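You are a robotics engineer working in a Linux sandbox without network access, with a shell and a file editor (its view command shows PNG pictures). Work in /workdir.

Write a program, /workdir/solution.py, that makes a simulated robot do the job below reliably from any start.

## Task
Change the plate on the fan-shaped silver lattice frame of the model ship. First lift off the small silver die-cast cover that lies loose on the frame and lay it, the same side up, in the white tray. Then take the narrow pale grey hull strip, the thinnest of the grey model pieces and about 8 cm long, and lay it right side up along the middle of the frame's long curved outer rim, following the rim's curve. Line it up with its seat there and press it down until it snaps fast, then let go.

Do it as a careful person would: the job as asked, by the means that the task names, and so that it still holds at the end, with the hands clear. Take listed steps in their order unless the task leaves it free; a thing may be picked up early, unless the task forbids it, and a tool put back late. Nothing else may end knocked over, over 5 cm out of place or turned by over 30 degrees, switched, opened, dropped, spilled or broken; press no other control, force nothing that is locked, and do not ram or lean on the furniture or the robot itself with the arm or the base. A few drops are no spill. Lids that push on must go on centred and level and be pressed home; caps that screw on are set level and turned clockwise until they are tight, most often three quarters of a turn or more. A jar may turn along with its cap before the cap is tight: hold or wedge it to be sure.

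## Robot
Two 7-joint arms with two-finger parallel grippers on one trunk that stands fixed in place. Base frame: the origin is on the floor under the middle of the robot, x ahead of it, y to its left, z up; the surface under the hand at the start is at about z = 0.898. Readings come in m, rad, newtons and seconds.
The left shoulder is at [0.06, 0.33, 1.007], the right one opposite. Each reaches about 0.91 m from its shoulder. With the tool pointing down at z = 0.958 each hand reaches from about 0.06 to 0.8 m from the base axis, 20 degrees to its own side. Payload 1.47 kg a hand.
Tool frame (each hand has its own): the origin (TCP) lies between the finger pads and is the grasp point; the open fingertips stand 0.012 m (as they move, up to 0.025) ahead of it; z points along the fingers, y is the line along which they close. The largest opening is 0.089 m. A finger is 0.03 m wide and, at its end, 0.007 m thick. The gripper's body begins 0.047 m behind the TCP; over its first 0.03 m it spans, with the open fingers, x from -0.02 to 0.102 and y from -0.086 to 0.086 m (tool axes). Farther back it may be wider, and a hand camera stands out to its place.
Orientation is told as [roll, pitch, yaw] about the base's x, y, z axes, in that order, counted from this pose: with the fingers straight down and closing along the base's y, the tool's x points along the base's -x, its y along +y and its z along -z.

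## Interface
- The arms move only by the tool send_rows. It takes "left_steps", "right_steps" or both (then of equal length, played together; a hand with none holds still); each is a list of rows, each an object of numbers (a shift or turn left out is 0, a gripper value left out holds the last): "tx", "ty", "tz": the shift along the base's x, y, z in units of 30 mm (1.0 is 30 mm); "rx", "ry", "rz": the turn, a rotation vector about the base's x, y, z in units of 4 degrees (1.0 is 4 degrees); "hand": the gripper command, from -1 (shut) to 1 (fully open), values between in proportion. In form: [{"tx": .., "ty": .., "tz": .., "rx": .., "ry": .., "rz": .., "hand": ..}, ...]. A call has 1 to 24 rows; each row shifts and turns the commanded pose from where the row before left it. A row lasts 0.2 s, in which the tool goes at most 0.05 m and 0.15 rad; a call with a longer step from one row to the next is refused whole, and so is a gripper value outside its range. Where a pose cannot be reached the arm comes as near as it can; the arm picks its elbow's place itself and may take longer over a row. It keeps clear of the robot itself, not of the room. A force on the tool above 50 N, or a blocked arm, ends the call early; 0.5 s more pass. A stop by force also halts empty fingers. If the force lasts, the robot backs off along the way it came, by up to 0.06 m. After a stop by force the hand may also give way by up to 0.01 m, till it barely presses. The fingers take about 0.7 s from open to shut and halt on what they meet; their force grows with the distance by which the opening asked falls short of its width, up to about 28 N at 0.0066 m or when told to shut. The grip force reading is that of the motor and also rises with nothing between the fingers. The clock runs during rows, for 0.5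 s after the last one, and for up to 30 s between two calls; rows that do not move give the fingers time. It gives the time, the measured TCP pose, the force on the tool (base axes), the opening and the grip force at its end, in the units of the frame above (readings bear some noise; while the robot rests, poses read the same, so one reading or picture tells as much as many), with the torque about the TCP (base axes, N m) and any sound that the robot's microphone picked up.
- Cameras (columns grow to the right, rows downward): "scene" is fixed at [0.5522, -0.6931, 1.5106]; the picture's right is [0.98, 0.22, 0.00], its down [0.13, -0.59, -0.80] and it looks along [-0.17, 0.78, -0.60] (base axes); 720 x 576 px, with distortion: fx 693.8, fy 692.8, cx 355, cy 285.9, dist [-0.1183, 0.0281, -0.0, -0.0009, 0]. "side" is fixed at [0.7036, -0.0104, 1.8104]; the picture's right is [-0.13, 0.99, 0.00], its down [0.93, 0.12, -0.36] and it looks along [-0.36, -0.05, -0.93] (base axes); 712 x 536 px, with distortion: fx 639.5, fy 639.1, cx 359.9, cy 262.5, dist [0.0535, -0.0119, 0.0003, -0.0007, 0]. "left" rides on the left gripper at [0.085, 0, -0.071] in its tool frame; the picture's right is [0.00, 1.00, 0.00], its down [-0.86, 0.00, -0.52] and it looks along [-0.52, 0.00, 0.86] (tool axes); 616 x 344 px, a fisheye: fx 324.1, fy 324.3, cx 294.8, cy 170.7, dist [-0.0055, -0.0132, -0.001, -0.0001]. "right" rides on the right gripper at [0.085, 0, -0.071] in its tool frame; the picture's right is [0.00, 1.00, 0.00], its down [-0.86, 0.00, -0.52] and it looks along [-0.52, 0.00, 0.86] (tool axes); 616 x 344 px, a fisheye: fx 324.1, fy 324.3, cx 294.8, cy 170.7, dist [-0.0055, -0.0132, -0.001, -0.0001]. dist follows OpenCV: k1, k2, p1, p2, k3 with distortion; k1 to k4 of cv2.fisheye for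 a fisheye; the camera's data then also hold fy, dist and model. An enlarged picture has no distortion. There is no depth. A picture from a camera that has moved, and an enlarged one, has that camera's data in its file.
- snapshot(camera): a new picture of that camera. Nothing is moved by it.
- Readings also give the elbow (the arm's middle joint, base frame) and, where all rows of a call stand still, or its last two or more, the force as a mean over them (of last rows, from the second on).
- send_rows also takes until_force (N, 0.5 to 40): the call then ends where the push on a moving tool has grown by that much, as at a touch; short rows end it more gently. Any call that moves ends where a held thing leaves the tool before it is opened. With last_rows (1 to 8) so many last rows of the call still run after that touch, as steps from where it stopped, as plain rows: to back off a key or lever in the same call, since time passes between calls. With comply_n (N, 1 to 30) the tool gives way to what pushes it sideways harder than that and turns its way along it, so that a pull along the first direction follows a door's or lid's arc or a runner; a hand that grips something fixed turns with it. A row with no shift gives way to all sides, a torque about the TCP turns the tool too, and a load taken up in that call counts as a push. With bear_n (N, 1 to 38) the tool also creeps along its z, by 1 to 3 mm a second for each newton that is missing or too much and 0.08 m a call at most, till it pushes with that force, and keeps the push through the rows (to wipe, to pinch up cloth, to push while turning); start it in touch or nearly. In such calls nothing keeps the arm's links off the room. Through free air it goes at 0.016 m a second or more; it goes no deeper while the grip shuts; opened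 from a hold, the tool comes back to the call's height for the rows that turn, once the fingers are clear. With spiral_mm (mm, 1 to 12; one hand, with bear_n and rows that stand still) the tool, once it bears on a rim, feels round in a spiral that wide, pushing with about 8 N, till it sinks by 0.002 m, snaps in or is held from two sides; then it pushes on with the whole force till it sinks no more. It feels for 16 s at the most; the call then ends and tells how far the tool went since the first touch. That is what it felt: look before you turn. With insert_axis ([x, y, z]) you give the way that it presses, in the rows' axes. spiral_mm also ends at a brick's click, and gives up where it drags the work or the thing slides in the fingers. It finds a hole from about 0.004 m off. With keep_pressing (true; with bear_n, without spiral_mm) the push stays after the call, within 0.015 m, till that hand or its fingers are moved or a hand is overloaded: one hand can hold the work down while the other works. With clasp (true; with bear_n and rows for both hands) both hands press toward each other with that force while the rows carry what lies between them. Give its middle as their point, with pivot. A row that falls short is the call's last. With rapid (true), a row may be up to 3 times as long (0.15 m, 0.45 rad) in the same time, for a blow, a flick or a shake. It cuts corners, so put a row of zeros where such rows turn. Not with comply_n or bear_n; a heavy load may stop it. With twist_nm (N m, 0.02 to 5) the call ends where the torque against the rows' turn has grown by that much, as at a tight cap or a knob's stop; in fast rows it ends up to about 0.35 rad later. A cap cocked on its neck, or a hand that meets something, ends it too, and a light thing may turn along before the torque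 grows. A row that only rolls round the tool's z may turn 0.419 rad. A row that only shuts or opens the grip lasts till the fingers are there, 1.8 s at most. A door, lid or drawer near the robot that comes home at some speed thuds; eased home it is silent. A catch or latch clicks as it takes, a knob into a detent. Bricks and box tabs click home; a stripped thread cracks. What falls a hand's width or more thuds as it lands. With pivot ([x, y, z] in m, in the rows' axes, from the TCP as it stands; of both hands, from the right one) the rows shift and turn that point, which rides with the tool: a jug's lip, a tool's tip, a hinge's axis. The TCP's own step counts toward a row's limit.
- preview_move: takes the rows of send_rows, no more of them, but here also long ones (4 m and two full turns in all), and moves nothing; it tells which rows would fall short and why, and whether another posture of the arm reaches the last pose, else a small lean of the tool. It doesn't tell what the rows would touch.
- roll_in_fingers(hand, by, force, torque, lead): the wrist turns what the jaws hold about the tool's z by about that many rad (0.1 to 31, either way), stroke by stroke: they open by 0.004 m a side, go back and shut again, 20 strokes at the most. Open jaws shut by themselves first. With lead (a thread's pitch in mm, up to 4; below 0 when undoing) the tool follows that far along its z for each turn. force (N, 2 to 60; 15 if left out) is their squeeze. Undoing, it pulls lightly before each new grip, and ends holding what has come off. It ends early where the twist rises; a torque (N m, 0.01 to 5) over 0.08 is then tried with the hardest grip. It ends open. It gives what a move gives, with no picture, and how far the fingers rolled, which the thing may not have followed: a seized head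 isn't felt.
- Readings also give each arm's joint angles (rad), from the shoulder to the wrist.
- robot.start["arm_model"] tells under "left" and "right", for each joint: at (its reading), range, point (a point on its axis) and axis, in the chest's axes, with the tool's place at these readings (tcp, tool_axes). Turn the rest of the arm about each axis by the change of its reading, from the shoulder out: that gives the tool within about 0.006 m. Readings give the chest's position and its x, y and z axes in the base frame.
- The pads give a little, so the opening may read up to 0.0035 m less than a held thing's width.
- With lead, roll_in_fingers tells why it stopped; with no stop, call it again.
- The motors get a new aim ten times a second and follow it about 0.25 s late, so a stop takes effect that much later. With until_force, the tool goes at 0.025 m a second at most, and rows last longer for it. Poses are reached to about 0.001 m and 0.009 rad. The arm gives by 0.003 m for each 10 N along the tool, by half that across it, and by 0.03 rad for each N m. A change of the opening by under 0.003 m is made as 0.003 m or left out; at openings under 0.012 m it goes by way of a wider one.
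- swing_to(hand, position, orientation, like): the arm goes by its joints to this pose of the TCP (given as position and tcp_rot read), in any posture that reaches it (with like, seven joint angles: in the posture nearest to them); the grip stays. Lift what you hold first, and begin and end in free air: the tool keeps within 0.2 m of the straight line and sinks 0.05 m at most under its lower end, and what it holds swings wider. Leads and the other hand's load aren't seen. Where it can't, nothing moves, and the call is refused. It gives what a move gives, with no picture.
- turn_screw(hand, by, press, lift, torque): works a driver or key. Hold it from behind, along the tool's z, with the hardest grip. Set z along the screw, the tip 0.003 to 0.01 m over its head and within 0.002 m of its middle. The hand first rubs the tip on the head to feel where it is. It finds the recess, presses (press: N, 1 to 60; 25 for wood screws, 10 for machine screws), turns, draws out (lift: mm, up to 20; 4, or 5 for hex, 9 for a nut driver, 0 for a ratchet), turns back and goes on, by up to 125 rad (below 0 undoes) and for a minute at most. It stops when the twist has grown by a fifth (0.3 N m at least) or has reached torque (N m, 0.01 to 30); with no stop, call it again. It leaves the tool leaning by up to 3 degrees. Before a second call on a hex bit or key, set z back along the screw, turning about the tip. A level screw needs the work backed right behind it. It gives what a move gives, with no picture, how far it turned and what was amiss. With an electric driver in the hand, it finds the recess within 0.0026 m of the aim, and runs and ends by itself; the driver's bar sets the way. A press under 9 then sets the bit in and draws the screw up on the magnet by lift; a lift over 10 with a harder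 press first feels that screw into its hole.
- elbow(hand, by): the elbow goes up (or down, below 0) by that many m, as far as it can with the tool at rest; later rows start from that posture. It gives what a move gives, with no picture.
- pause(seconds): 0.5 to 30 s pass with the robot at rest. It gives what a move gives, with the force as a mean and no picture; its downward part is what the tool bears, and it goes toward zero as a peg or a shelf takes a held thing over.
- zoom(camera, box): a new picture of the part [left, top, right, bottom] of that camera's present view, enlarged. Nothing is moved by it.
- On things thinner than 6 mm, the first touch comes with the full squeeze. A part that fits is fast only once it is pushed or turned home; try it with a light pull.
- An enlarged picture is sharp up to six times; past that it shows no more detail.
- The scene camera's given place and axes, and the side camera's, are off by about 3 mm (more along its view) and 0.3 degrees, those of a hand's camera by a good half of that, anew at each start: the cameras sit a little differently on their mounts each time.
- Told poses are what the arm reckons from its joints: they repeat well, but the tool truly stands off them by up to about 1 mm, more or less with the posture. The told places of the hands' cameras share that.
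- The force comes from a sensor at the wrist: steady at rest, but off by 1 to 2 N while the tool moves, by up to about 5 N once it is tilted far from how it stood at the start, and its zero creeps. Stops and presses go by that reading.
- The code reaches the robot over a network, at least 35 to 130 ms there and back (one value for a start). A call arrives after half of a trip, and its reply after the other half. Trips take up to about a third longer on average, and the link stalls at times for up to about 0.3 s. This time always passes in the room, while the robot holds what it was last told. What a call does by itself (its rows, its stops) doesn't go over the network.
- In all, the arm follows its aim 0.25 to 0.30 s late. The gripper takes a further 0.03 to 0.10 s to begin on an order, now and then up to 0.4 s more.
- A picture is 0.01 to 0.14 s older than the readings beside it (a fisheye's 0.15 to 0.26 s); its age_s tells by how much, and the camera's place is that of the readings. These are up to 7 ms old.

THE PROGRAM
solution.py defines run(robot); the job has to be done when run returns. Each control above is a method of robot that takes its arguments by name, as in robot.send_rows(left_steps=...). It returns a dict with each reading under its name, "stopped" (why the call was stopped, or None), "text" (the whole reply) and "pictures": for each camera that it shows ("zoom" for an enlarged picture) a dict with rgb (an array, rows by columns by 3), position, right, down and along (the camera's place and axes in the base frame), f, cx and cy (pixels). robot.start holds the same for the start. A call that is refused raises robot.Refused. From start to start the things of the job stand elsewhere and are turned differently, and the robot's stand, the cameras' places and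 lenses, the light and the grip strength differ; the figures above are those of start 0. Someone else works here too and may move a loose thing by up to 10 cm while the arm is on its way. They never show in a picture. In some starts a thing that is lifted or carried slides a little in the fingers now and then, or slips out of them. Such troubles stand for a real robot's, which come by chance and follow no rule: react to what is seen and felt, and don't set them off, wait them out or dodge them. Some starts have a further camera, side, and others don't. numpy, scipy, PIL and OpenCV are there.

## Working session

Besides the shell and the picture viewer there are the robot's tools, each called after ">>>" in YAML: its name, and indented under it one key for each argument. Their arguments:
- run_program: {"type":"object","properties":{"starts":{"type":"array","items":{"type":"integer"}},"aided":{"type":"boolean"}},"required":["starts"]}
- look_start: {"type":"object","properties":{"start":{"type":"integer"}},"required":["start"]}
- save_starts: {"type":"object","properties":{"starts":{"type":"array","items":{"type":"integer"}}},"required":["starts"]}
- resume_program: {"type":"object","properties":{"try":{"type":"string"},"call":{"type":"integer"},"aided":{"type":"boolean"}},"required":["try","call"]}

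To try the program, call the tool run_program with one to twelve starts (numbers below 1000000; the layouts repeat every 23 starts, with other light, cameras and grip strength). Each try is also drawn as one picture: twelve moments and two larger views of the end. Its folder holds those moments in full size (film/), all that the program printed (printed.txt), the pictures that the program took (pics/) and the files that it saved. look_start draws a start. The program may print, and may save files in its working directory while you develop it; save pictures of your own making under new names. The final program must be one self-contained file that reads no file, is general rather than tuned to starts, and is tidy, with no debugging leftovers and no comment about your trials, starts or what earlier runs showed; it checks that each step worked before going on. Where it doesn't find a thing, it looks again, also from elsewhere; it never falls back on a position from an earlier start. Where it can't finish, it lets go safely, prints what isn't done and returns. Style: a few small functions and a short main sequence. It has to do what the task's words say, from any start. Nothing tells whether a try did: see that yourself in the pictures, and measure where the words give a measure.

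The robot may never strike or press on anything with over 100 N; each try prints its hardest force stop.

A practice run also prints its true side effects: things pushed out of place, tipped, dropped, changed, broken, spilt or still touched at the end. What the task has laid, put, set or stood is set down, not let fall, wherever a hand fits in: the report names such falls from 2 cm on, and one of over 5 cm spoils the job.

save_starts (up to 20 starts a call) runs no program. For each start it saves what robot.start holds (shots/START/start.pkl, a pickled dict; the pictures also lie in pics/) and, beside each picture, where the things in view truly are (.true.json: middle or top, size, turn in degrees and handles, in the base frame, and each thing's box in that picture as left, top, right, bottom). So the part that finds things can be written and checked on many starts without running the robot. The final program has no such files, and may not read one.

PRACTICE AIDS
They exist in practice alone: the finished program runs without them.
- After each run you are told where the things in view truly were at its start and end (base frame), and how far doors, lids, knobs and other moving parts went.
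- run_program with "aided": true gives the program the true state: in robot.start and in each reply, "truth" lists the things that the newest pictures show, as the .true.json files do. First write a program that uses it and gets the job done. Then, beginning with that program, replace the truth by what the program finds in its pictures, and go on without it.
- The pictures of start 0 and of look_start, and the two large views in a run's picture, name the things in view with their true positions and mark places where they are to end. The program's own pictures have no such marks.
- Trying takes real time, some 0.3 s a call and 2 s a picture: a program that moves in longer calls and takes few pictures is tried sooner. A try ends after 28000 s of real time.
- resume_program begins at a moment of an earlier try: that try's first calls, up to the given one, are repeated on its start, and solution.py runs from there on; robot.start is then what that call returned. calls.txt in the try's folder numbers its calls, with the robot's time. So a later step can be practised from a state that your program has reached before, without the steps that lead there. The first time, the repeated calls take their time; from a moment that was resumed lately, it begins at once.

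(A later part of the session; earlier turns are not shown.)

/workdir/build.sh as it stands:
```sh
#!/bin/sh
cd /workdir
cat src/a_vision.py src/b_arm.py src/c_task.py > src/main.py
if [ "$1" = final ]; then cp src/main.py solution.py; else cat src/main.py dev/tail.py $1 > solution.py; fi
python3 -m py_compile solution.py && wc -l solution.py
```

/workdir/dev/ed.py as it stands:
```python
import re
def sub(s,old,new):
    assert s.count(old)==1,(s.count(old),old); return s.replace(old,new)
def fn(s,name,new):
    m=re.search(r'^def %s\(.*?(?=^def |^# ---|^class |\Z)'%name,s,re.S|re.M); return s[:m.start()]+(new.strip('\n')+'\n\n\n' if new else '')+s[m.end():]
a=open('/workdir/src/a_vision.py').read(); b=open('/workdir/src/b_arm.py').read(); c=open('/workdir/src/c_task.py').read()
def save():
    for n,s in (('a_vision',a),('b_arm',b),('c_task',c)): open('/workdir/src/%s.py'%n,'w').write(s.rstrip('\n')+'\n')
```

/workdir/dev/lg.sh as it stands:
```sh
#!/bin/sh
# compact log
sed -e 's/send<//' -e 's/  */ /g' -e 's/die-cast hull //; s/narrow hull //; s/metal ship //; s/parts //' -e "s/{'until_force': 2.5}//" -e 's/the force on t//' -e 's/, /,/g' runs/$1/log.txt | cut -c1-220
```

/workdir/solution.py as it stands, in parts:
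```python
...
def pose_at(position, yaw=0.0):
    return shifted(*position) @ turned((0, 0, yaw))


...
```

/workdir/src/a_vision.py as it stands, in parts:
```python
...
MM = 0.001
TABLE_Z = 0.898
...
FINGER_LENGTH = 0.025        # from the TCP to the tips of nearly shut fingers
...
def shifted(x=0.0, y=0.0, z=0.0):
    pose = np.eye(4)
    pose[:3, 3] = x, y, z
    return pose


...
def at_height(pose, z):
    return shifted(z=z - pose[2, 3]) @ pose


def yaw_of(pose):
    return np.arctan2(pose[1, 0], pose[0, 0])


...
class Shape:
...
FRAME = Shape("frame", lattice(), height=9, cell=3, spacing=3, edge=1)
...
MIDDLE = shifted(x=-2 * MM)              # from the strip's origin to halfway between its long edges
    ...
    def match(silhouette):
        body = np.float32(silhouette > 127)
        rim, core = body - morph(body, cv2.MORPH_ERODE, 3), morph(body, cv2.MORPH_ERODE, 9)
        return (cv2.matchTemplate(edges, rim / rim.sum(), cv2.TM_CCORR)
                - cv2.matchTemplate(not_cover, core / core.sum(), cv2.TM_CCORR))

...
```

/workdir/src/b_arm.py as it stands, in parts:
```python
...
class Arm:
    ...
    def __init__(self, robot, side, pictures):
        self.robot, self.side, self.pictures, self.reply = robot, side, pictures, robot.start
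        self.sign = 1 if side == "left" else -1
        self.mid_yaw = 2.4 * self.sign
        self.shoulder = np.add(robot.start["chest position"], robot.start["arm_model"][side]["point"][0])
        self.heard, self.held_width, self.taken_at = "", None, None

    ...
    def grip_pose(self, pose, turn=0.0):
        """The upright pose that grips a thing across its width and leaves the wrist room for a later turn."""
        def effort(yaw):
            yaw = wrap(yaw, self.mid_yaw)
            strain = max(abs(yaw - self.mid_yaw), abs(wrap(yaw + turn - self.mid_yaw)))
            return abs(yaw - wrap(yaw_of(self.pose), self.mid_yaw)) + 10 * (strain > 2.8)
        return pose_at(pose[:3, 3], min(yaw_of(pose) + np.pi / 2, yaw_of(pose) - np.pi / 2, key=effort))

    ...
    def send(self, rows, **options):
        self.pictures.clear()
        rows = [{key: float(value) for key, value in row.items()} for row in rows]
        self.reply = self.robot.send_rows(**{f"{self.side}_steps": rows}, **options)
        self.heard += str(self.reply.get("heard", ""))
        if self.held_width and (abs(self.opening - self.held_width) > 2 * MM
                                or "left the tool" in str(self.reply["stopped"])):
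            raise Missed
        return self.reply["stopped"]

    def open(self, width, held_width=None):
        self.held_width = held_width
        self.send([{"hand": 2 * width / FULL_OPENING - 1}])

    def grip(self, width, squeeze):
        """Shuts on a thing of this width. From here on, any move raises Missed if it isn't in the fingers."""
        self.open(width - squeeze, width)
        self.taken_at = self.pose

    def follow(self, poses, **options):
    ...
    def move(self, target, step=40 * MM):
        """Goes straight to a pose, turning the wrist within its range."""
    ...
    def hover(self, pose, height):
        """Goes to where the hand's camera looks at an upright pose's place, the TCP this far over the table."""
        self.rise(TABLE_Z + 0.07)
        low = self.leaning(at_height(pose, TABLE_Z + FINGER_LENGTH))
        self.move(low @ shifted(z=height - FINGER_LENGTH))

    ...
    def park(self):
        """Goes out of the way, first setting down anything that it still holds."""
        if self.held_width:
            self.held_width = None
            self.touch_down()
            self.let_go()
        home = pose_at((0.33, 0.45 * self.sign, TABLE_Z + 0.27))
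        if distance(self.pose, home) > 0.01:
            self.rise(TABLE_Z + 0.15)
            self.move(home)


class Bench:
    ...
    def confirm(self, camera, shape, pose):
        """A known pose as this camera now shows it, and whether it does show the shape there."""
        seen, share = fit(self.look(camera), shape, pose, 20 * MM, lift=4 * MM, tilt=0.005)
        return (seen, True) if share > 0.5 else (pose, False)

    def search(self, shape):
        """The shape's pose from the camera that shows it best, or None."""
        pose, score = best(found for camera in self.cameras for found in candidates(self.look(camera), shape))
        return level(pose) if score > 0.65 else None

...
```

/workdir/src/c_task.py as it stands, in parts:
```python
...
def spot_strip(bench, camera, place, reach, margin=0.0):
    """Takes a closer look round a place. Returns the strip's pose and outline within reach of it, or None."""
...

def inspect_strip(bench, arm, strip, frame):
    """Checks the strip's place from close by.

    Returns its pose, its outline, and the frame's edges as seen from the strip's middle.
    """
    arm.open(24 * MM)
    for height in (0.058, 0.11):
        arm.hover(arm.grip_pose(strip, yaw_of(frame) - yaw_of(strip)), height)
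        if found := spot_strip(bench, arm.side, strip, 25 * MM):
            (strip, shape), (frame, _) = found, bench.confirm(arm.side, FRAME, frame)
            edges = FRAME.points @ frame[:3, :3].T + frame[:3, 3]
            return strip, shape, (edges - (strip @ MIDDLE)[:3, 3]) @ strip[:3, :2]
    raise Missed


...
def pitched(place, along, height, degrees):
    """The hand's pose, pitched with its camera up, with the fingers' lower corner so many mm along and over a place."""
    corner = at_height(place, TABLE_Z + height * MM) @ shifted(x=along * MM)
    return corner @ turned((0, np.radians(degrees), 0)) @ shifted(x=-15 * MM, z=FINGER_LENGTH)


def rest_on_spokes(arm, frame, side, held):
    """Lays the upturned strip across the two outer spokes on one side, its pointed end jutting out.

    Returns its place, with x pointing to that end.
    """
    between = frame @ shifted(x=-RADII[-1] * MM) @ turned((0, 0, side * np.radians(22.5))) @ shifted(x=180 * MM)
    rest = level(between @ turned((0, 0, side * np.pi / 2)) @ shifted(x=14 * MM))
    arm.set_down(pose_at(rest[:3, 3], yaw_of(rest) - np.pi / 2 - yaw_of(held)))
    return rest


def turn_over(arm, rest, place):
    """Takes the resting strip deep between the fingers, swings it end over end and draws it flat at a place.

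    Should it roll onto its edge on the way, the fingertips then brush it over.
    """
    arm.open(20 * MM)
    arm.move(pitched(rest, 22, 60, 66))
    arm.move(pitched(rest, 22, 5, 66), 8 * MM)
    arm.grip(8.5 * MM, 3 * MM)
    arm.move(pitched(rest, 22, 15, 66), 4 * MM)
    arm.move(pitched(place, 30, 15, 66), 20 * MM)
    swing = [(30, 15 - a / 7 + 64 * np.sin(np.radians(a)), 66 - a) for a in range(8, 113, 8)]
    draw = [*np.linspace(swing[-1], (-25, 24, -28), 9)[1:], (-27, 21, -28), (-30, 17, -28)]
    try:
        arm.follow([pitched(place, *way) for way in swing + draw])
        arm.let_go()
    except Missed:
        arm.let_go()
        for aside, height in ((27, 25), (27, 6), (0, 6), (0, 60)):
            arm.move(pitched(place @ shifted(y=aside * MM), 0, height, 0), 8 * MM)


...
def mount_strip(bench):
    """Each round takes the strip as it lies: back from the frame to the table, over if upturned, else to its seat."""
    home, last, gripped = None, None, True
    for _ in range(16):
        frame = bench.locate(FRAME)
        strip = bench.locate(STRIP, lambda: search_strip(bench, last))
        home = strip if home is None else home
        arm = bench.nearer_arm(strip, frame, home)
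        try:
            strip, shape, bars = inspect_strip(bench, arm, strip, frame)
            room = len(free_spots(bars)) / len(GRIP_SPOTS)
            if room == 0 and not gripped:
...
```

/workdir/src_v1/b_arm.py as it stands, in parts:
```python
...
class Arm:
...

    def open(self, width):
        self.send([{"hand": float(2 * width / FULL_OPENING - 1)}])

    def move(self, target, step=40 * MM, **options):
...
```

```bash
cd /workdir && sh dev/lg.sh 062_start27 | awk '/^329 /{p=1} /^366 /{p=0} p' | grep -v "snapshot\|find frame\|fit frame" | cut -c1-110; for r in "17[3-7]" "22[1-4]" "26[4-9]"; do sh dev/lg.sh 062_start27 | grep -A1 -E "^$r " | cut -c1-130 | grep -v "^--"; echo; done
```

```text
329 500.6 R follow n=13 p=[403.7,192.8,949.5] rot=[0.0,-0.3,-90.2] F=[0.8,0.2,-0.3] op=0.4 g=0 STOP the held t
 TRUE strip ([0.4,0.141,0.902],95.0,90)
330 501.4 R open n=1 p=[404.0,192.6,949.7] rot=[0.1,-0.2,-90.2] F=[0.4,-0.1,-0.4] op=9.2 g=0 
331 502.9 R follow n=4 p=[403.8,192.7,964.7] rot=[0.1,-0.1,-90.2] F=[0.9,0.2,-0.5] op=9.2 g=0 
332 503.8 R follow n=1 p=[403.5,192.5,982.9] rot=[0.1,-0.2,-90.2] F=[0.7,-0.1,-0.8] op=9.2 g=0 
333 505.3 R open n=1 p=[403.6,192.7,983.4] rot=[0.1,-0.1,-90.2] F=[0.8,0.2,-0.4] op=88.7 g=0 
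334 506.3 R follow n=1 p=[403.2,192.6,1018.4] rot=[0.1,-0.1,-90.2] F=[0.9,-0.1,-0.1] op=88.7 g=0 
 findg strip (401.7 142.8 900.9 | -0.01 -0.01 3.48) 0.49 0.18
 findg strip (401.3 130.6 899.8 | 0.01 0.02 4.79) 0.56 0.16
339 zoom {'camera': 'left','box': [24,120,106,161]}
 findZ strip (399.5 127.9 900.3 | 6.51 -26.89 179.56) 0.62 0.00
 findZ UPT (399.7 127.7 899.7 | 6.89 -26.85 -179.59) 0.63 0.00
 findZg strip (399.5 129.7 899.9 | -0.78 -26.34 -174.76) 0.53 0.12
 findZg UPT (399.7 129.6 899.4 | 0.89 -26.73 -174.80) 0.59 0.13
340 512.2 R open n=1 p=[403.4,192.5,1017.5] rot=[0.1,-0.1,-90.2] F=[0.6,0.2,-0.3] op=23.9 g=0 
341 513.5 R follow n=3 p=[399.6,130.3,956.2] rot=[-0.2,-0.1,-84.8] F=[0.7,0.3,-0.3] op=23.9 g=0 
343 zoom {'camera': 'right','box': [161,119,421,249]}
 findZ strip (398.3 163.1 901.4 | -0.60 -0.02 4.04) 0.23 0.00
 findZ UPT (397.8 178.9 900.5 | 0.03 0.01 105.18) 0.01 0.00
 findZg strip (403.5 133.4 899.1 | 0.69 -0.89 -175.70) 0.43 0.31
 findZg UPT (401.0 132.8 901.2 | 3.49 1.01 6.23) 0.39 0.33
344 515.1 R follow n=1 p=[399.9,129.7,967.4] rot=[-0.2,-0.1,-84.8] F=[0.7,0.3,-0.7] op=23.9 g=0 
345 516.2 R follow n=2 p=[399.9,129.3,1008.2] rot=[0.0,0.0,-84.8] F=[0.8,0.1,-0.5] op=23.9 g=0 
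347 zoom {'camera': 'right','box': [190,85,393,186]}
 findZ strip (381.8 197.7 901.3 | -0.09 0.01 46.46) 0.03 0.02
 findZ UPT (399.3 152.3 900.5 | -0.11 0.00 5.92) 0.22 0.02
 findZg strip (403.4 163.9 900.4 | -0.68 -0.41 -175.29) 0.21 0.18
 findZg UPT (405.8 106.4 899.2 | -3.74 -2.48 -174.29) 0.25 0.20
348 518.0 R open n=1 p=[399.8,129.4,1007.8] rot=[0.0,0.0,-84.8] F=[0.6,0.3,-0.6] op=33.1 g=0 
349 519.2 R follow n=3 p=[399.7,129.6,1023.2] rot=[0.0,0.0,-84.8] F=[0.6,0.0,-0.2] op=33.1 g=0 
350 521.0 R open n=1 p=[399.8,129.6,1023.2] rot=[0.0,0.0,-84.8] F=[0.9,0.2,-0.6] op=88.7 g=0 
351 521.9 R follow n=1 p=[399.8,129.6,1017.6] rot=[-0.1,0.0,-84.8] F=[0.8,0.0,-0.4] op=88.7 g=0 
 findg strip (399.3 126.0 900.3 | 0.01 -0.02 -176.00) 0.55 0.16
356 zoom {'camera': 'left','box': [21,119,103,160]}
 findZ strip (399.6 127.6 900.3 | 7.07 -26.71 179.12) 0.60 0.00
 findZ UPT (399.7 127.3 900.0 | 9.41 -26.43 178.44) 0.61 0.00
 findZg strip (399.6 128.8 900.1 | 3.94 -26.56 -178.37) 0.59 0.09
 findZg UPT (400.1 124.5 899.7 | 5.13 -25.68 -178.25) 0.54 0.08
357 528.3 R open n=1 p=[399.8,129.6,1018.0] rot=[0.0,0.0,-84.8] F=[0.6,0.1,-0.3] op=24.8 g=0 
358 529.4 R follow n=2 p=[399.6,128.6,956.1] rot=[-0.2,-0.2,-88.2] F=[1.0,0.1,0.0] op=24.8 g=0 
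360 zoom {'camera': 'right','box': [162,119,422,249]}
 findZ strip (398.3 159.5 901.3 | -0.32 -0.05 4.07) 0.24 0.01
 findZ UPT (380.2 196.6 900.5 | 0.10 -0.04 -133.10) 0.05 0.00
 findZg strip (402.2 116.0 903.6 | 8.04 2.43 4.44) 0.32 0.31
 findZg UPT (401.8 120.3 899.5 | 5.60 -0.21 5.97) 0.33 0.31
361 531.1 R follow n=1 p=[399.5,128.8,967.7] rot=[-0.2,-0.2,-88.2] F=[0.6,0.0,-0.2] op=24.8 g=0 
362 532.2 R follow n=2 p=[399.5,129.2,1008.9] rot=[0.2,0.4,-88.6] F=[1.0,-0.1,-0.4] op=24.8 g=0 
364 zoom {'camera': 'right','box': [190,87,393,188]}
 findZ strip (387.2 196.0 901.3 | -0.11 0.01 42.74) 0.03 0.02
 findZ UPT (383.4 195.3 900.5 | 0.07 -0.04 -134.97) 0.06 0.02
 findZg strip (405.2 116.7 899.9 | -5.34 0.41 -176.13) 0.31 0.18
 findZg UPT (405.7 110.6 899.4 | -4.72 -0.94 -174.44) 0.24 0.24
365 534.2 R open n=1 p=[399.7,129.0,1008.4] rot=[0.1,0.4,-88.7] F=[0.6,0.0,-0.2] op=33.7 g=0 
173 287.3 R open n=1 p=[409.5,195.8,922.4] rot=[0.1,0.0,-88.2] F=[1.6,0.5,2.0] op=8.5 g=20 
 TRUE strip ([0.41,0.2,0.899],93.0,174)
174 289.0 R follow n=5 p=[409.4,195.8,940.9] rot=[0.0,0.0,-88.2] F=[0.3,0.2,-0.3] op=8.5 g=20 
 TRUE strip ([0.41,0.2,0.918],93.0,174)
175 292.6 R follow n=14 p=[362.5,-75.6,940.7] rot=[0.3,0.1,-67.7] F=[0.3,0.3,-0.1] op=8.5 g=20 
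 TRUE strip ([0.362,-0.071,0.918],113.0,174)
176 295.6 R touch_down n=24  p=[363.4,-75.0,932.5] rot=[0.3,0.1,-67.7] F=[0.0,-0.1,3.1] op=7.6 g=18 STOP  
 TRUE strip ([0.363,-0.071,0.909],112.0,170)
177 296.6 R open n=1 p=[363.3,-74.9,931.9] rot=[0.3,0.1,-67.7] F=[0.3,0.3,0.4] op=16.7 g=0 
 TRUE strip ([0.363,-0.072,0.908],111.0,166)

221 355.5 R open n=1 p=[407.4,175.7,922.4] rot=[0.0,0.0,-84.2] F=[0.3,1.6,2.5] op=9.2 g=19 
 TRUE strip ([0.408,0.179,0.899],97.0,179)
222 357.1 R follow n=5 p=[407.4,175.2,940.8] rot=[0.0,0.0,-84.2] F=[0.3,0.1,-0.3] op=9.2 g=19 
 TRUE strip ([0.408,0.178,0.917],97.0,179)
223 360.4 R follow n=13 p=[362.6,-76.4,940.3] rot=[0.1,-0.1,-67.7] F=[0.6,0.1,0.0] op=6.8 g=14 
 TRUE strip ([0.363,-0.074,0.916],116.0,169)
224 361.4 R open n=1 p=[362.8,-76.3,940.4] rot=[0.1,-0.1,-67.7] F=[0.5,0.4,-0.2] op=16.0 g=0 
 TRUE strip ([0.365,-0.075,0.907],122.0,167)

264 415.5 R open n=1 p=[410.3,162.1,922.5] rot=[0.0,-0.1,-80.2] F=[0.6,-0.5,0.4] op=9.2 g=18 
 TRUE strip ([0.41,0.166,0.899],101.0,179)
265 417.2 R follow n=5 p=[409.5,161.9,941.1] rot=[0.0,-0.1,-80.2] F=[0.3,0.1,-0.5] op=9.2 g=18 
 TRUE strip ([0.41,0.166,0.918],101.0,179)
266 421.0 R follow n=13 p=[361.6,-78.3,940.6] rot=[-0.2,-0.2,-67.7] F=[0.5,0.0,-0.2] op=8.5 g=15 
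 TRUE strip ([0.361,-0.074,0.917],113.0,179)
267 424.0 R touch_down n=24  p=[361.9,-78.9,932.0] rot=[-0.1,0.3,-67.7] F=[0.5,-0.1,0.4] op=7.6 g=16 STOP  
 TRUE strip ([0.362,-0.075,0.908],113.0,179)
268 425.1 R open n=1 p=[361.8,-78.9,932.0] rot=[-0.1,0.3,-67.7] F=[0.6,0.0,-0.3] op=17.3 g=0 
 TRUE strip ([0.362,-0.075,0.907],113.0,166)
269 426.5 R follow n=4 p=[361.9,-78.8,946.7] rot=[0.0,0.4,-67.7] F=[0.6,0.0,-0.6] op=17.3 g=0 
270 427.4 R follow n=1 p=[361.5,-78.7,983.1] rot=[0.2,0.2,-67.7] F=[0.1,-0.4,-0.7] op=17.3 g=0 
```

```bash
cd /workdir && python3 - <<'E'
import re,glob,collections
H=collections.Counter(); odd=[]
for f in glob.glob('runs/0[3-6]*/log.txt'):
    for l in open(f):
        m=re.search(r' op=([\d.]+) g=(\d+)',l)
        if m and float(m[1])>1.5:
            op,g=float(m[1]),int(m[2]); k='<7.5' if op<7.5 else '<11' if op<11 else '<23' if op<23 else '<28' if op<28 else 'wide'
            H[k,min(g//3*3,15)]+=1
            if 3<=g<12 or (g>=12 and k in('<23','wide')): odd.append(f[5:16]+re.sub(r' p=.*op=',' op=',l.rstrip())[:75])
for k in ('<7.5','<11','<23','<28','wide'): print(k,[H[k,g] for g in range(0,16,3)])
print(len(odd)); print('\n'.join(odd[:22]))
E
```

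```text
<7.5 [125, 0, 0, 0, 6, 13]
<11 [130, 0, 1, 1, 6, 1011]
<23 [1335, 0, 0, 0, 0, 0]
<28 [1346, 0, 1, 0, 0, 498]
wide [1626, 0, 0, 0, 0, 0]
3
060_start30 28  45.4 R send<follow n=3  op=24.1 g=6
044_start32 34 108.6 L send<turn_over n=14 {'pivot': [-0.006155577763879538, -0.075320
051_start46239 299.3 R send<touch_down n=14 {'until_force': 2.5} op=8.8 g=9 STOP the f
```

```bash
cd /workdir && python3 - <<'E'
exec(open('/workdir/dev/ed.py').read())
b=sub(b,'self.heard, self.held_width, self.taken_at = "", None, None','self.heard, self.holding, self.taken_at = "", False, None')
b=sub(b,'''        if self.held_width and (abs(self.opening - self.held_width) > 2 * MM
                                or "left the tool" in str(self.reply["stopped"])):
            raise Missed
''','''        if self.holding and (self.reply[f"{self.side}_grip_force"] < 4 or "left the tool" in str(self.reply["stopped"])):
            raise Missed
''')
b=sub(b,'''    def open(self, width, held_width=None):
        self.held_width = held_width
''','''    def open(self, width):
        self.holding = False
''')
b=sub(b,'''        self.open(width - squeeze, width)
        self.taken_at = self.pose
''','''        self.open(width - squeeze)
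        if abs(self.opening - width) > 2 * MM:
            raise Missed
        self.holding, self.taken_at = True, self.pose
''')
b=sub(b,'''        if self.held_width:
            self.held_width = None
''','''        if self.holding:
            self.holding = False
''')
b=sub(b,'''        if self.holding and (self.reply[f"{self.side}_grip_force"] < 4 or "left the tool" in str(self.reply["stopped"])):
            raise Missed
        return self.reply["stopped"]
''','''        stopped = self.reply["stopped"]
        if self.holding and (self.reply[f"{self.side}_grip_force"] < 4 or "left the tool" in str(stopped)):
            raise Missed
        return stopped
''')
c=fn(c,'inspect_strip','''
def bars_from(strip, frame):
    """Points along the frame's edges, across and along the strip from its middle."""
    return (FRAME.points @ frame[:3, :3].T + frame[:3, 3] - (strip @ MIDDLE)[:3, 3]) @ strip[:3, :2]


def topple(arm, hand):
    """Brushes the fingertips sideways to this pose of the hand, so low that they fell a strip standing on its edge."""
    for aside, height in ((32, 25), (32, 6), (0, 6), (0, 60)):
        arm.move(at_height(hand, TABLE_Z + FINGER_LENGTH) @ shifted(0, aside * MM, height * MM), 8 * MM)


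def inspect_strip(bench, arm, strip, frame):
    """Checks the strip's place from close by. Returns its pose, its outline and the bars round it."""
    hand = arm.grip_pose(strip, yaw_of(frame) - yaw_of(strip))
    arm.open(24 * MM)
    for height in (0.058, 0.11):
        arm.hover(hand, height)
        if found := spot_strip(bench, arm.side, strip, 25 * MM):
            return *found, bars_from(found[0], bench.confirm(arm.side, FRAME, frame)[0])
    if np.linalg.norm(bars_from(strip, frame), axis=1).min() > 55 * MM:
        topple(arm, hand)
    raise Missed
''')
c=sub(c,'''        for aside, height in ((27, 25), (27, 6), (0, 6), (0, 60)):
            arm.move(pitched(place @ shifted(y=aside * MM), 0, height, 0), 8 * MM)
''','''        topple(arm, place @ shifted(x=-15 * MM))
''')
c=sub(c,'for _ in range(16):','for _ in range(40):')
c=sub(c,'"""Lays the upturned strip across the two outer spokes on one side, its pointed end jutting out.','"""Props the upturned strip on the frame\'s outermost spoke on one side, its pointed end jutting out and up.')
c=c.replace('rest_on_spokes','prop_on_spoke')
save()
E
./build.sh; sed -n '/^def mount_strip/,/^def run/p' src/c_task.py; grep -n "held_width" dev/*.py | cut -c1-60 | head -3; cat dev/x_mount.py dev/withhome.sh
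```

```text
845 solution.py
def mount_strip(bench):
    """Each round takes the strip as it lies: back from the frame to the table, over if upturned, else to its seat."""
    home, last, gripped = None, None, True
    for _ in range(40):
        frame = bench.locate(FRAME)
        strip = bench.locate(STRIP, lambda: search_strip(bench, last))
        home = strip if home is None else home
        arm = bench.nearer_arm(strip, frame, home)
        try:
            strip, shape, bars = inspect_strip(bench, arm, strip, frame)
            room = len(free_spots(bars)) / len(GRIP_SPOTS)
            if room == 0 and not gripped:
                drag_strip(arm, strip, bars)
                gripped, last = True, arm.pose
                continue
            gripped = False
            pick_strip(arm, strip, bars, yaw_of(frame) - yaw_of(strip))
            gripped, held = True, np.linalg.inv(arm.pose) @ strip
            if room < 1 or arm.tips[2] > TABLE_Z + 2 * MM:
                arm.set_down(arm.grip_pose(home))
            elif shape is UPTURNED:
                side = np.sign((home - frame)[:3, 3] @ frame[:3, 1])
                rest = prop_on_spoke(arm, frame, side, held)
                arm = bench.nearer_arm(home)
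                turn_over(arm, rest, pose_at(home[:3, 3], yaw_of(frame) + side * np.pi / 2))
            elif seat_strip(bench, arm, frame, held):
                return
        except Missed:
            arm.let_go()
            arm.open(FULL_OPENING)
            arm.hover(level(arm.pose), 0.12)
        if arm.snapped:
            break
        last = arm.pose
    raise Unfinished("it did not snap into its seat")


def run(robot):
dev/x_fallen.py:17:                if arm.held_width: raise
dev/x_map.py:3:    arm=Arm.__new__(Arm); arm.robot=robot; ar
dev/x_prec2.py:3:    arm=Arm.__new__(Arm); arm.robot=robot; 

import pickle
def _bench(robot):
    st=pickle.load(open('/workdir/shots/0/start.pkl','rb'))
    s=dict(robot.start); s['arm_model']=st['arm_model']; s['pictures']={k:None for k in ('scene','left','right')}
    robot.start=s
    b=Bench(robot); b.pictures.clear(); return b
def _run(robot):
    bench=_bench(robot)
    try: mount_strip(bench)
    except Unfinished as t: print('Not done',t)
    for arm in bench.arms: arm.park()
    bench.look('scene')
#!/bin/sh
cd /workdir; ./build.sh dev/x_mount.py; sed -i "s/home, gripped = None, True/home, gripped = pose_at(($1, $2, 0.9), 0), True/" solution.py
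```

```bash
cd /workdir && cat > dev/withhome.sh <<'E'
#!/bin/sh
# withhome.sh homeX homeY lastX lastY
cd /workdir; ./build.sh dev/x_mount.py; sed -i "s/home, last, gripped = None, None, True/home, last, gripped = pose_at(($1, $2, 0.9), 0), pose_at(($3, $4, 0.9)), True/" solution.py; grep -c "gripped = pose_at" solution.py
E
sh dev/withhome.sh 0.403 0.193 0.403 0.193; grep -n -E "^ *33[3-6]" runs/062_start27/calls.txt | cut -c1-120
```

```text
858 solution.py
1
333:333 505.3 s send_rows
334:334 506.3 s send_rows
335:335 506.4 s snapshot
336:336 507.2 s snapshot
```

>>> resume_program:
  try: "062_start27"
  call: 334
  aided: true

```text
start 27: the program ran to its end; ended at 1285 s after 484 calls; force stops 0; side effects: none; picture: runs/063_start27/film.png
truly, at the start (base frame, m): die-cast hull cover middle [0.421, -0.161, 0.912], turned -90.0 degrees; parts tray top [0.67, 0.0, 0.903], turned -90.0 degrees; metal ship frame middle [0.39, -0.16, 0.903], turned -90.0 degrees; narrow hull strip middle [0.399, 0.198, 0.899], turned -90.0 degrees; strip of black tape middle [0.599, -0.161, 0.9], turned -90.0 degrees; tweezers middle [0.646, 0.13, 0.905], turned -21.0 degrees; tweezers leg middle [0.641, 0.138, 0.905], turned to -0.0 degrees (shut 0.0, open 5.0); computer mouse middle [0.661, -0.287, 0.918], turned -78.0 degrees; phone middle [0.645, 0.293, 0.906], turned -96.0 degrees; nipper handle middle [0.661, -0.177, 0.904], turned to -0.0 degrees (shut 0.0, open 16.0); model holder stand middle [0.61, -0.442, 0.93], turned -90.0 degrees; remote number 9 key middle [0.701, 0.211, 0.917], slid to -0.0 (shut 0.0, open 0.001); parts tray middle [0.67, 0.0, 0.91], turned -90.0 degrees
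truly, at the end (base frame, m): die-cast hull cover middle [0.671, 0.003, 0.909], turned 89.0 degrees; parts tray top [0.67, 0.0, 0.903], turned -90.0 degrees; metal ship frame middle [0.391, -0.159, 0.903], turned -91.0 degrees; starboard frame screw middle [0.31, -0.202, 0.913], turned to 0.0 degrees (shut 0.0, open 3240.0); model holder stand middle [0.61, -0.442, 0.93], turned -90.0 degrees; narrow hull strip middle [0.477, -0.163, 0.909], turned -91.0 degrees; port frame screw middle [0.312, -0.113, 0.913], turned to 0.0 degrees (shut 0.0, open 3240.0); hand drill grip middle [0.647, -0.441, 0.914], turned -86.0 degrees; pipette middle [0.593, 0.508, 0.905], turned 8.0 degrees; black pigment tub middle [0.584, -0.589, 0.922], turned -90.0 degrees; pink sanding stick middle [0.651, -0.385, 0.902], turned -28.0 degrees; cable clip middle [0.607, 0.405, 0.906], turned -62.0 degrees; window insert middle [0.649, -0.352, 0.901], turned -19.0 degrees; bridge deck middle [0.398, 0.713, 0.907], turned -90.0 degrees; white charging plug middle [0.576, 0.569, 0.9], turned 180.0 degrees; work light key middle [0.623, 0.543, 0.936], slid to -0.0 (shut 0.0, open 0.001)
truly, parts that move: tweezers leg turns from 0 (shut) to 5 (open) degrees: -0 at the start, -0 to -0 on the way, -0 at the end; nipper handle turns from 0 (shut) to 16 (open) degrees: -0 at the start, -0 to -0 on the way, -0 at the end; remote number 9 key slides from 0 (shut) to 1 (open) mm: -0 at the start, -0 to -0 on the way, -0 at the end; torch button slides from 0 (shut) to 2 (open) mm: -0 at the start, -0 to -0 on the way, -0 at the end; remote number 3 key slides from 0 (shut) to 1 (open) mm: -0 at the start, -0 to -0 on the way, -0 at the end; work light key slides from 0 (shut) to 1 (open) mm: -0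 at the start, -0 to -0 on the way, -0 at the end; remote number 6 key slides from 0 (shut) to 1 (open) mm: -0 at the start, -0 to -0 on the way, -0 at the end; port frame screw turns from 0 (shut) to 3240 (open) degrees: 0 at the start, 0 to 0 on the way, 0 at the end
slips 10
```

```bash
cd /workdir && cat > dev/rounds.py <<'E'
import re,sys
for run in sys.argv[1:]:
    T='';out=[];t0=None
    for l in open(f'/workdir/runs/{run}/log.txt'):
        m=re.match(r'\s*TRUE narrow hull strip \(\[(.*?)\], (.*?), (.*?)\)',l)
        if m: p=eval(m[1]); T='(%d,%d,%d|%d,%s)'%(p[0]*1000,p[1]*1000,p[2]*1000-898,float(m[2]),m[3]); continue
        m=re.match(r'\s*(\d+) +([\d.]+) ([LR]) (\S+) .*p=(\[.*?\]) rot=(\[.*?\]).* op=([\d.]+) g=(\d+)(.*)',l)
        if not m:
            if 'Not done' in l: out.append(l.strip())
            continue
        n,op,g,rest=int(m[1]),float(m[7]),int(m[8]),m[9]; rot=eval(m[6]); p=eval(m[5])
        if 'open' in m[4] and 4<op<12 and (g>=4 or p[2]<940): out.append('\n%d %s%s %s z%.0f op%.1f%s'%(n,m[3],'P' if abs(rot[1])>30 else '',T,p[2]-923,op,'' if g>=4 else ' EMPTY')); t0=float(m[2])
        elif 'open' in m[4] and t0: out.append('%.0fs'%(float(m[2])-t0)); t0=None
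        if 'left the tool' in rest: out.append('LOST')
        elif 'STOP' in rest and 'touch_down' not in m[4]: out.append('STOP@%d'%n)
        if 'heard' in rest: out.append(re.search(r"'heard': '(.*?)'",rest)[1])
        if 'drag' in m[4]: out.append('drag')
        if abs(p[2]-929)<1.5 and op>14 and op<26 and 'follow' in m[4] and abs(rot[1])<2: out.append('brush')
    print(run,' '.join(out),'\nend',T)
E
python3 dev/rounds.py 063_start27
```

```text
063_start27 brush brush 
33 R (395,140,1|96,178) z-0 op9.2 10s 
46 LP (364,-73,10|112,177) z4 op7.9 LOST 9s brush brush 
69 L (393,254,1|119,0) z0 op9.5 LOST 8s 
93 R (441,-70,9|-140,13) z8 op8.8 LOST 6s 
113 R (396,136,1|-86,178) z-0 op9.2 12s 
127 LP (366,-71,10|113,166) z4 op7.9 LOST 7s 
149 R (403,178,1|92,178) z-1 op9.2 LOST 5s 
169 R (401,125,1|105,0) z-1 op9.5 LOST 5s 
189 R (401,88,1|76,178) z-1 op9.2 LOST 6s 
210 R (364,-50,8|112,168) z-1 op9.5 12s 
230 R (403,180,1|91,178) z-1 op8.8 10s 
243 LP (367,-73,9|117,166) z4 op7.9 8s 
264 L (394,251,1|93,0) z1 op8.8 4s 
287 L (401,253,1|89,178) z1 op6.8 2s 
308 L (398,253,1|90,178) z2 op6.8 EMPTY LOST 1s 
329 L (398,252,1|92,178) z1 op8.8 10s 
341 LP (386,225,1|98,178) z4 op6.5 EMPTY 1s 
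367 R (386,225,1|98,178) z-1 op9.2 11s 
380 LP (365,-74,10|113,177) z4 op7.9 LOST 6s 
402 R (400,86,1|91,178) z-1 op9.2 10s 
415 LP (364,-73,10|113,166) z4 op8.5 12s 
436 R (401,168,1|-95,0) z-0 op9.5 LOST 5s 
456 R (415,108,1|-97,0) z-1 op9.5 12s snap 
end (477,-163,11|-91,0)
```

```bash
cd /workdir; ls; wc -l src/*; cat src/c_task.py
```

```text
__pycache__
build.sh
dev
m0.png
m1.png
mont.py
pics
runs
shots
solution.py
src
src_v1
src_v2
src_v3
src_v4
start0
summ.py
t.py
  277 src/a_vision.py
  201 src/b_arm.py
  313 src/c_task.py
  791 src/main.py
 1582 total


# ---------------------------------------------------------------- the cover

def spot_cover(bench, arm, tray, place, height, aside=(0, 0)):
    """Looks down on a place from this height. Returns the cover's pose near it, or None."""
    arm.hover(shifted(*aside) @ place, height)
    return find_cover(bench.look(arm.side), bench.confirm(arm.side, TRAY, tray)[0], place)


def locate_cover(bench, arm, tray, place):
    """Looks for the cover from over a place and, failing that, from round about it."""
    arm.rise(TABLE_Z + 0.085)
    arm.open(FULL_OPENING)
    for aside in ((0, 0), (0.08, 0), (-0.08, 0), (0, 0.08), (0, -0.08)):
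        cover = spot_cover(bench, arm, tray, place, 0.16, aside)
        if cover is not None:
            return cover
    raise Unfinished("the cover is nowhere to be seen")


def lies_in_tray(cover, tray):
    ends = np.array([(cover @ shifted(y=end))[:3, 3] for end in (-40 * MM, 40 * MM)])
    return inside_tray(tray, ends).min() > 6 * MM


def pick_cover(bench, arm, tray, cover):
    """Checks the cover's place from close by and grips it by its long sides."""
    arm.open(42 * MM)
    cover = spot_cover(bench, arm, tray, arm.grip_pose(cover), 0.09)
    if cover is None:
        raise Missed
    hand = arm.leaning(at_height(arm.grip_pose(cover), TABLE_Z + TRAY.height + FINGER_LENGTH + 4 * MM))
    arm.move(at_height(hand, hand[2, 3] + 20 * MM))
    arm.move(hand, 10 * MM)
    arm.touch_down()
    arm.rise(arm.z + 3.5 * MM)
    arm.grip(COVER_WIDTH, 7 * MM)


def lay_in_tray(bench, arm, tray):
    """Carries the cover low up to the tray, takes it over the wall end first and sets it on the floor.

    If the tray has gone meanwhile, it puts the cover back.
    """
    low, high, way = arm.z + 14 * MM, max(arm.z + 25 * MM, OVER_TRAY_Z), (arm.pose - tray)[:3, 3]
    clear = (TRAY.polygons[0].max(axis=0) + 54 * MM) / np.abs(way[:2] @ tray[:2, :2])
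    end_first = arm.grip_pose(tray if clear.argmin() else tray @ QUARTER_TURN)
    if clear.min() < 1:
        arm.rise(low, 7 * MM)
        arm.move(arm.leaning(at_height(shifted(*way * clear.min()) @ end_first, low)), 20 * MM)
    arm.rise(high, 8 * MM)
    arm.move(arm.leaning(at_height(end_first, high)), 25 * MM)
    tray, there = bench.confirm(arm.side, TRAY, tray)
    if not there:
        return arm.set_down(arm.taken_at)
    arm.move(arm.leaning(at_height(arm.grip_pose(tray), high)))
    arm.touch_down()
    arm.let_go()


def move_cover(bench):
    place = bench.locate(FRAME) @ shifted(x=-0.07)
    for _ in range(12):
        tray = bench.locate(TRAY)
        arm = bench.nearer_arm(place, tray)
        cover = locate_cover(bench, arm, tray, arm.grip_pose(place))
        if lies_in_tray(cover, tray):
            return
        try:
            pick_cover(bench, arm, tray, cover)
            lay_in_tray(bench, arm, tray)
        except Missed:
            arm.let_go()
        place = arm.pose @ QUARTER_TURN
    raise Unfinished("it kept getting away from the fingers")


# ---------------------------------------------------------------- the strip

def spot_strip(bench, camera, place, reach, margin=0.0):
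    """Takes a closer look round a place. Returns the strip's pose and outline within reach of it, or None."""
    for view, needed in strip_views(bench.zoom(camera, place)):
        found, score = best(((level(pose), shape), score) for shape in (STRIP, UPTURNED)
                            for pose, score in candidates(view, shape, place[:2, 3], 0.075, tilt=0.1)
                            if distance(pose, place) < reach)
        if score > needed + margin:
            return found
    return None


def search_strip(bench, last):
    """Searches near the strip's last place, if any, and then, more strictly, everywhere. Returns its pose or None."""
    nearby = [] if last is None else [(last[:2, 3], 0.15, 0.0)]
    for centre, radius, margin in [*nearby, (WORK_CENTRE, WORK_RADIUS, 0.1)]:
        places = [(needed - score, place, camera) for camera in bench.cameras
                  for view, needed in strip_views(bench.look(camera))
                  for place, score in candidates(view, STRIP, centre, radius)]
        for _, place, camera in sorted(places, key=lambda entry: entry[0])[:6]:
            if found := spot_strip(bench, camera, place, 50 * MM, margin):
                return found[0]
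    return None


def bars_from(strip, frame):
    """Points along the frame's edges, across and along the strip from its middle."""
    return (FRAME.points @ frame[:3, :3].T + frame[:3, 3] - (strip @ MIDDLE)[:3, 3]) @ strip[:3, :2]


def topple(arm, hand):
    """Brushes the fingertips sideways to this pose of the hand, so low that they fell a strip standing on its edge."""
    for aside, height in ((32, 25), (32, 6), (0, 6), (0, 60)):
        arm.move(at_height(hand, TABLE_Z + FINGER_LENGTH) @ shifted(0, aside * MM, height * MM), 8 * MM)


def inspect_strip(bench, arm, strip, frame):
    """Checks the strip's place from close by. Returns its pose, its outline and the bars round it."""
    hand = arm.grip_pose(strip, yaw_of(frame) - yaw_of(strip))
    arm.open(24 * MM)
    for height in (0.058, 0.11):
        arm.hover(hand, height)
        if found := spot_strip(bench, arm.side, strip, 25 * MM):
            return *found, bars_from(found[0], bench.confirm(arm.side, FRAME, frame)[0])
    if np.linalg.norm(bars_from(strip, frame), axis=1).min() > 55 * MM:
        topple(arm, hand)
    raise Missed


def free_spots(bars):
    """The places along the strip at which the fingers can reach the table."""
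    return [along for along in GRIP_SPOTS if np.abs(bars - (0, along)).max(axis=1).min() > 19 * MM]


def pick_strip(arm, strip, bars, turn):
    """Grips the strip by its long edges, as deep as the fingers go: between the bars, or else at its raised end."""
    support = np.median([y for x, y in bars if abs(x) < 5 * MM and abs(y) < 37 * MM] or [0])
    raised = np.clip(support + np.copysign(12 * MM, support), -27 * MM, 27 * MM)
    free = free_spots(bars)
    spot = strip @ MIDDLE @ shifted(y=min(free, key=abs, default=raised))
    if len(free) < len(GRIP_SPOTS):
        arm.open(19 * MM)
    arm.move(at_height(arm.grip_pose(spot, turn), TABLE_Z + FINGER_LENGTH + 20 * MM), 10 * MM)
    arm.touch_down()
    arm.send([{"tz": -0.6 * MM / 0.03}])
    arm.grip(STRIP_WIDTH, 3.7 * MM)


def drag_strip(arm, strip, bars):
    """Draws the strip away from a bar that it lies along, with the shut fingertips on its back."""
    away = -np.sign(sum(x for x, y in bars if abs(x) < 20 * MM and abs(y) < 25 * MM) or 1)
    spot = arm.grip_pose(strip @ MIDDLE @ shifted(x=away * 4.5 * MM))
    arm.open(0)
    arm.move(at_height(spot, TABLE_Z + FINGER_LENGTH + 20 * MM), 10 * MM)
    arm.touch_down()
    tx, ty = away * strip[:2, 0] * 2 * MM / 0.03
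    arm.send([{}] * 6 + [{"tx": tx, "ty": ty}] * 9, bear_n=6)
    arm.rise(TABLE_Z + 0.12)


def pitched(place, along, height, degrees):
    """The hand's pose, pitched with its camera up, with the fingers' lower corner so many mm along and over a place."""
    corner = at_height(place, TABLE_Z + height * MM) @ shifted(x=along * MM)
    return corner @ turned((0, np.radians(degrees), 0)) @ shifted(x=-15 * MM, z=FINGER_LENGTH)


def prop_on_spoke(arm, frame, side, held):
    """Props the upturned strip on the frame's outermost spoke on one side, its pointed end jutting out and up.

    Returns its place, with x pointing to that end.
    """
    between = frame @ shifted(x=-RADII[-1] * MM) @ turned((0, 0, side * np.radians(22.5))) @ shifted(x=180 * MM)
    rest = level(between @ turned((0, 0, side * np.pi / 2)) @ shifted(x=14 * MM))
    arm.set_down(pose_at(rest[:3, 3], yaw_of(rest) - np.pi / 2 - yaw_of(held)))
    return rest


def turn_over(arm, rest, place):
    """Takes the resting strip deep between the fingers, swings it end over end and draws it flat at a place.

    Should it roll onto its edge on the way, the fingertips then brush it over.
    """
    arm.open(20 * MM)
    arm.move(pitched(rest, 22, 60, 66))
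    arm.move(pitched(rest, 22, 5, 66), 8 * MM)
    arm.grip(8.5 * MM, 3 * MM)
    arm.move(pitched(rest, 22, 15, 66), 4 * MM)
    arm.move(pitched(place, 30, 15, 66), 20 * MM)
    swing = [(30, 15 - a / 7 + 64 * np.sin(np.radians(a)), 66 - a) for a in range(8, 113, 8)]
    draw = [*np.linspace(swing[-1], (-25, 24, -28), 9)[1:], (-27, 21, -28), (-30, 17, -28)]
    try:
        arm.follow([pitched(place, *way) for way in swing + draw])
        arm.let_go()
    except Missed:
        arm.let_go()
        topple(arm, place @ shifted(x=-15 * MM))


def sight_seat(bench, arm, frame, held):
    """Holds the strip over a dark cell beside its seat, and measures it and the seat's holes in one picture.

    Returns the frame's pose and the hand's pose that puts the pegs over the holes, or None twice.
    """
    arm.rise(CARRY_Z, 4 * MM)
    for _ in range(4):
        view = level(frame @ shifted(x=-31 * MM) @ SEAT @ np.linalg.inv(held))
        arm.move(at_height(view, CARRY_Z), 20 * MM)
        seen, there = bench.confirm(arm.side, FRAME, frame)
        if there and distance(seen, frame) < 6 * MM:
            picture = bench.zoom(arm.side, arm.pose @ held)
            holes, holes_share = fit(picture, HOLES, level(seen) @ SEAT, 2 * MM, lift=2 * MM)
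            over_holes = arm.z - arm.taken_at[2, 3] + STRIP.height - HOLES.height
            strip, strip_share = fit(picture, STRIP, at_height(arm.pose @ held, holes[2, 3] + over_holes), 6 * MM)
            if holes_share > 0.6 and strip_share > 0.4:
                return seen, level(holes @ np.linalg.inv(strip) @ arm.pose)
        frame = seen if there else bench.search(FRAME)
        if frame is None:
            break
    return None, None


def strip_on_seat(bench, arm, frame):
    """Whether the hand's camera shows the strip lying where its seat is."""
    frame, _ = fit(bench.look(arm.side), FRAME, frame, 12 * MM, lift=2 * MM, tilt=0.005)
    seat = frame @ SEAT @ shifted(z=1.5 * MM)
    strip, share = fit(bench.zoom(arm.side, seat), STRIP, seat, 2 * MM)
    return share > 0.3 and distance(strip, seat) < 3 * MM


def work_in(arm):
    """Presses ever harder till it snaps, easing the work to and fro so that the pegs find the holes' middle."""
    touched, inward = arm.tips, (arm.shoulder - arm.pose[:3, 3])[:2] / arm.stretch(arm.pose)
    for force in (12, 18, 25, 32):
        for way in (inward, -inward):
            tx, ty = way * 1.2 * MM / 0.03
            for _ in range(force // 2):
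                if arm.send([{"tx": tx, "ty": ty}, {}, {}], bear_n=force) or arm.snapped:
                    return
                if (arm.tips - touched)[:2] @ way > 1 * MM:
                    break


def press_home(arm, above):
    """Presses on the strip with the shut fingertips. Tells whether it was heard to snap."""
    arm.open(0)
    arm.move(above, 15 * MM)
    arm.touch_down(TABLE_Z + 5 * MM)
    work_in(arm)
    arm.rise(TABLE_Z + 0.085)
    arm.open(24 * MM)
    return arm.snapped


def seat_strip(bench, arm, frame, held):
    """Lays the held strip with its pegs in their holes and presses it home. Tells whether it sits fast."""
    frame, goal = sight_seat(bench, arm, frame, held)
    if goal is None:
        arm.set_down(arm.taken_at)
        return False
    above = at_height(goal, arm.taken_at[2, 3] + HOLES.height + 6 * MM)
    arm.move(above, 10 * MM)
    arm.touch_down(TABLE_Z + 5 * MM)
    arm.let_go()
    return strip_on_seat(bench, arm, frame) and press_home(arm, above) and strip_on_seat(bench, arm, frame)


def mount_strip(bench):
    """Each round takes the strip as it lies: back from the frame to the table, over if upturned, else to its seat."""
    home, last, gripped = None, None, True
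    for _ in range(40):
        frame = bench.locate(FRAME)
        strip = bench.locate(STRIP, lambda: search_strip(bench, last))
        home = strip if home is None else home
        arm = bench.nearer_arm(strip, frame, home)
        try:
            strip, shape, bars = inspect_strip(bench, arm, strip, frame)
            room = len(free_spots(bars)) / len(GRIP_SPOTS)
            if room == 0 and not gripped:
                drag_strip(arm, strip, bars)
                gripped, last = True, arm.pose
                continue
            gripped = False
            pick_strip(arm, strip, bars, yaw_of(frame) - yaw_of(strip))
            gripped, held = True, np.linalg.inv(arm.pose) @ strip
            if room < 1 or arm.tips[2] > TABLE_Z + 2 * MM:
                arm.set_down(arm.grip_pose(home))
            elif shape is UPTURNED:
                side = np.sign((home - frame)[:3, 3] @ frame[:3, 1])
                rest = prop_on_spoke(arm, frame, side, held)
                arm = bench.nearer_arm(home)
                turn_over(arm, rest, pose_at(home[:3, 3], yaw_of(frame) + side * np.pi / 2))
            elif seat_strip(bench, arm, frame, held):
                return
        except Missed:
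            arm.let_go()
            arm.open(FULL_OPENING)
            arm.hover(level(arm.pose), 0.12)
        if arm.snapped:
            break
        last = arm.pose
    raise Unfinished("it did not snap into its seat")


def run(robot):
    bench = Bench(robot)
    steps = [(move_cover, "laying the cover in the tray"), (mount_strip, "snapping the strip onto the rim")]
    try:
        while steps:
            steps[0][0](bench)
            steps.pop(0)
    except (Unfinished, robot.Refused) as trouble:
        print(f"Not done: {' and '.join(name for _, name in steps)} ({trouble}).")
    for arm in bench.arms:
        arm.park()
```

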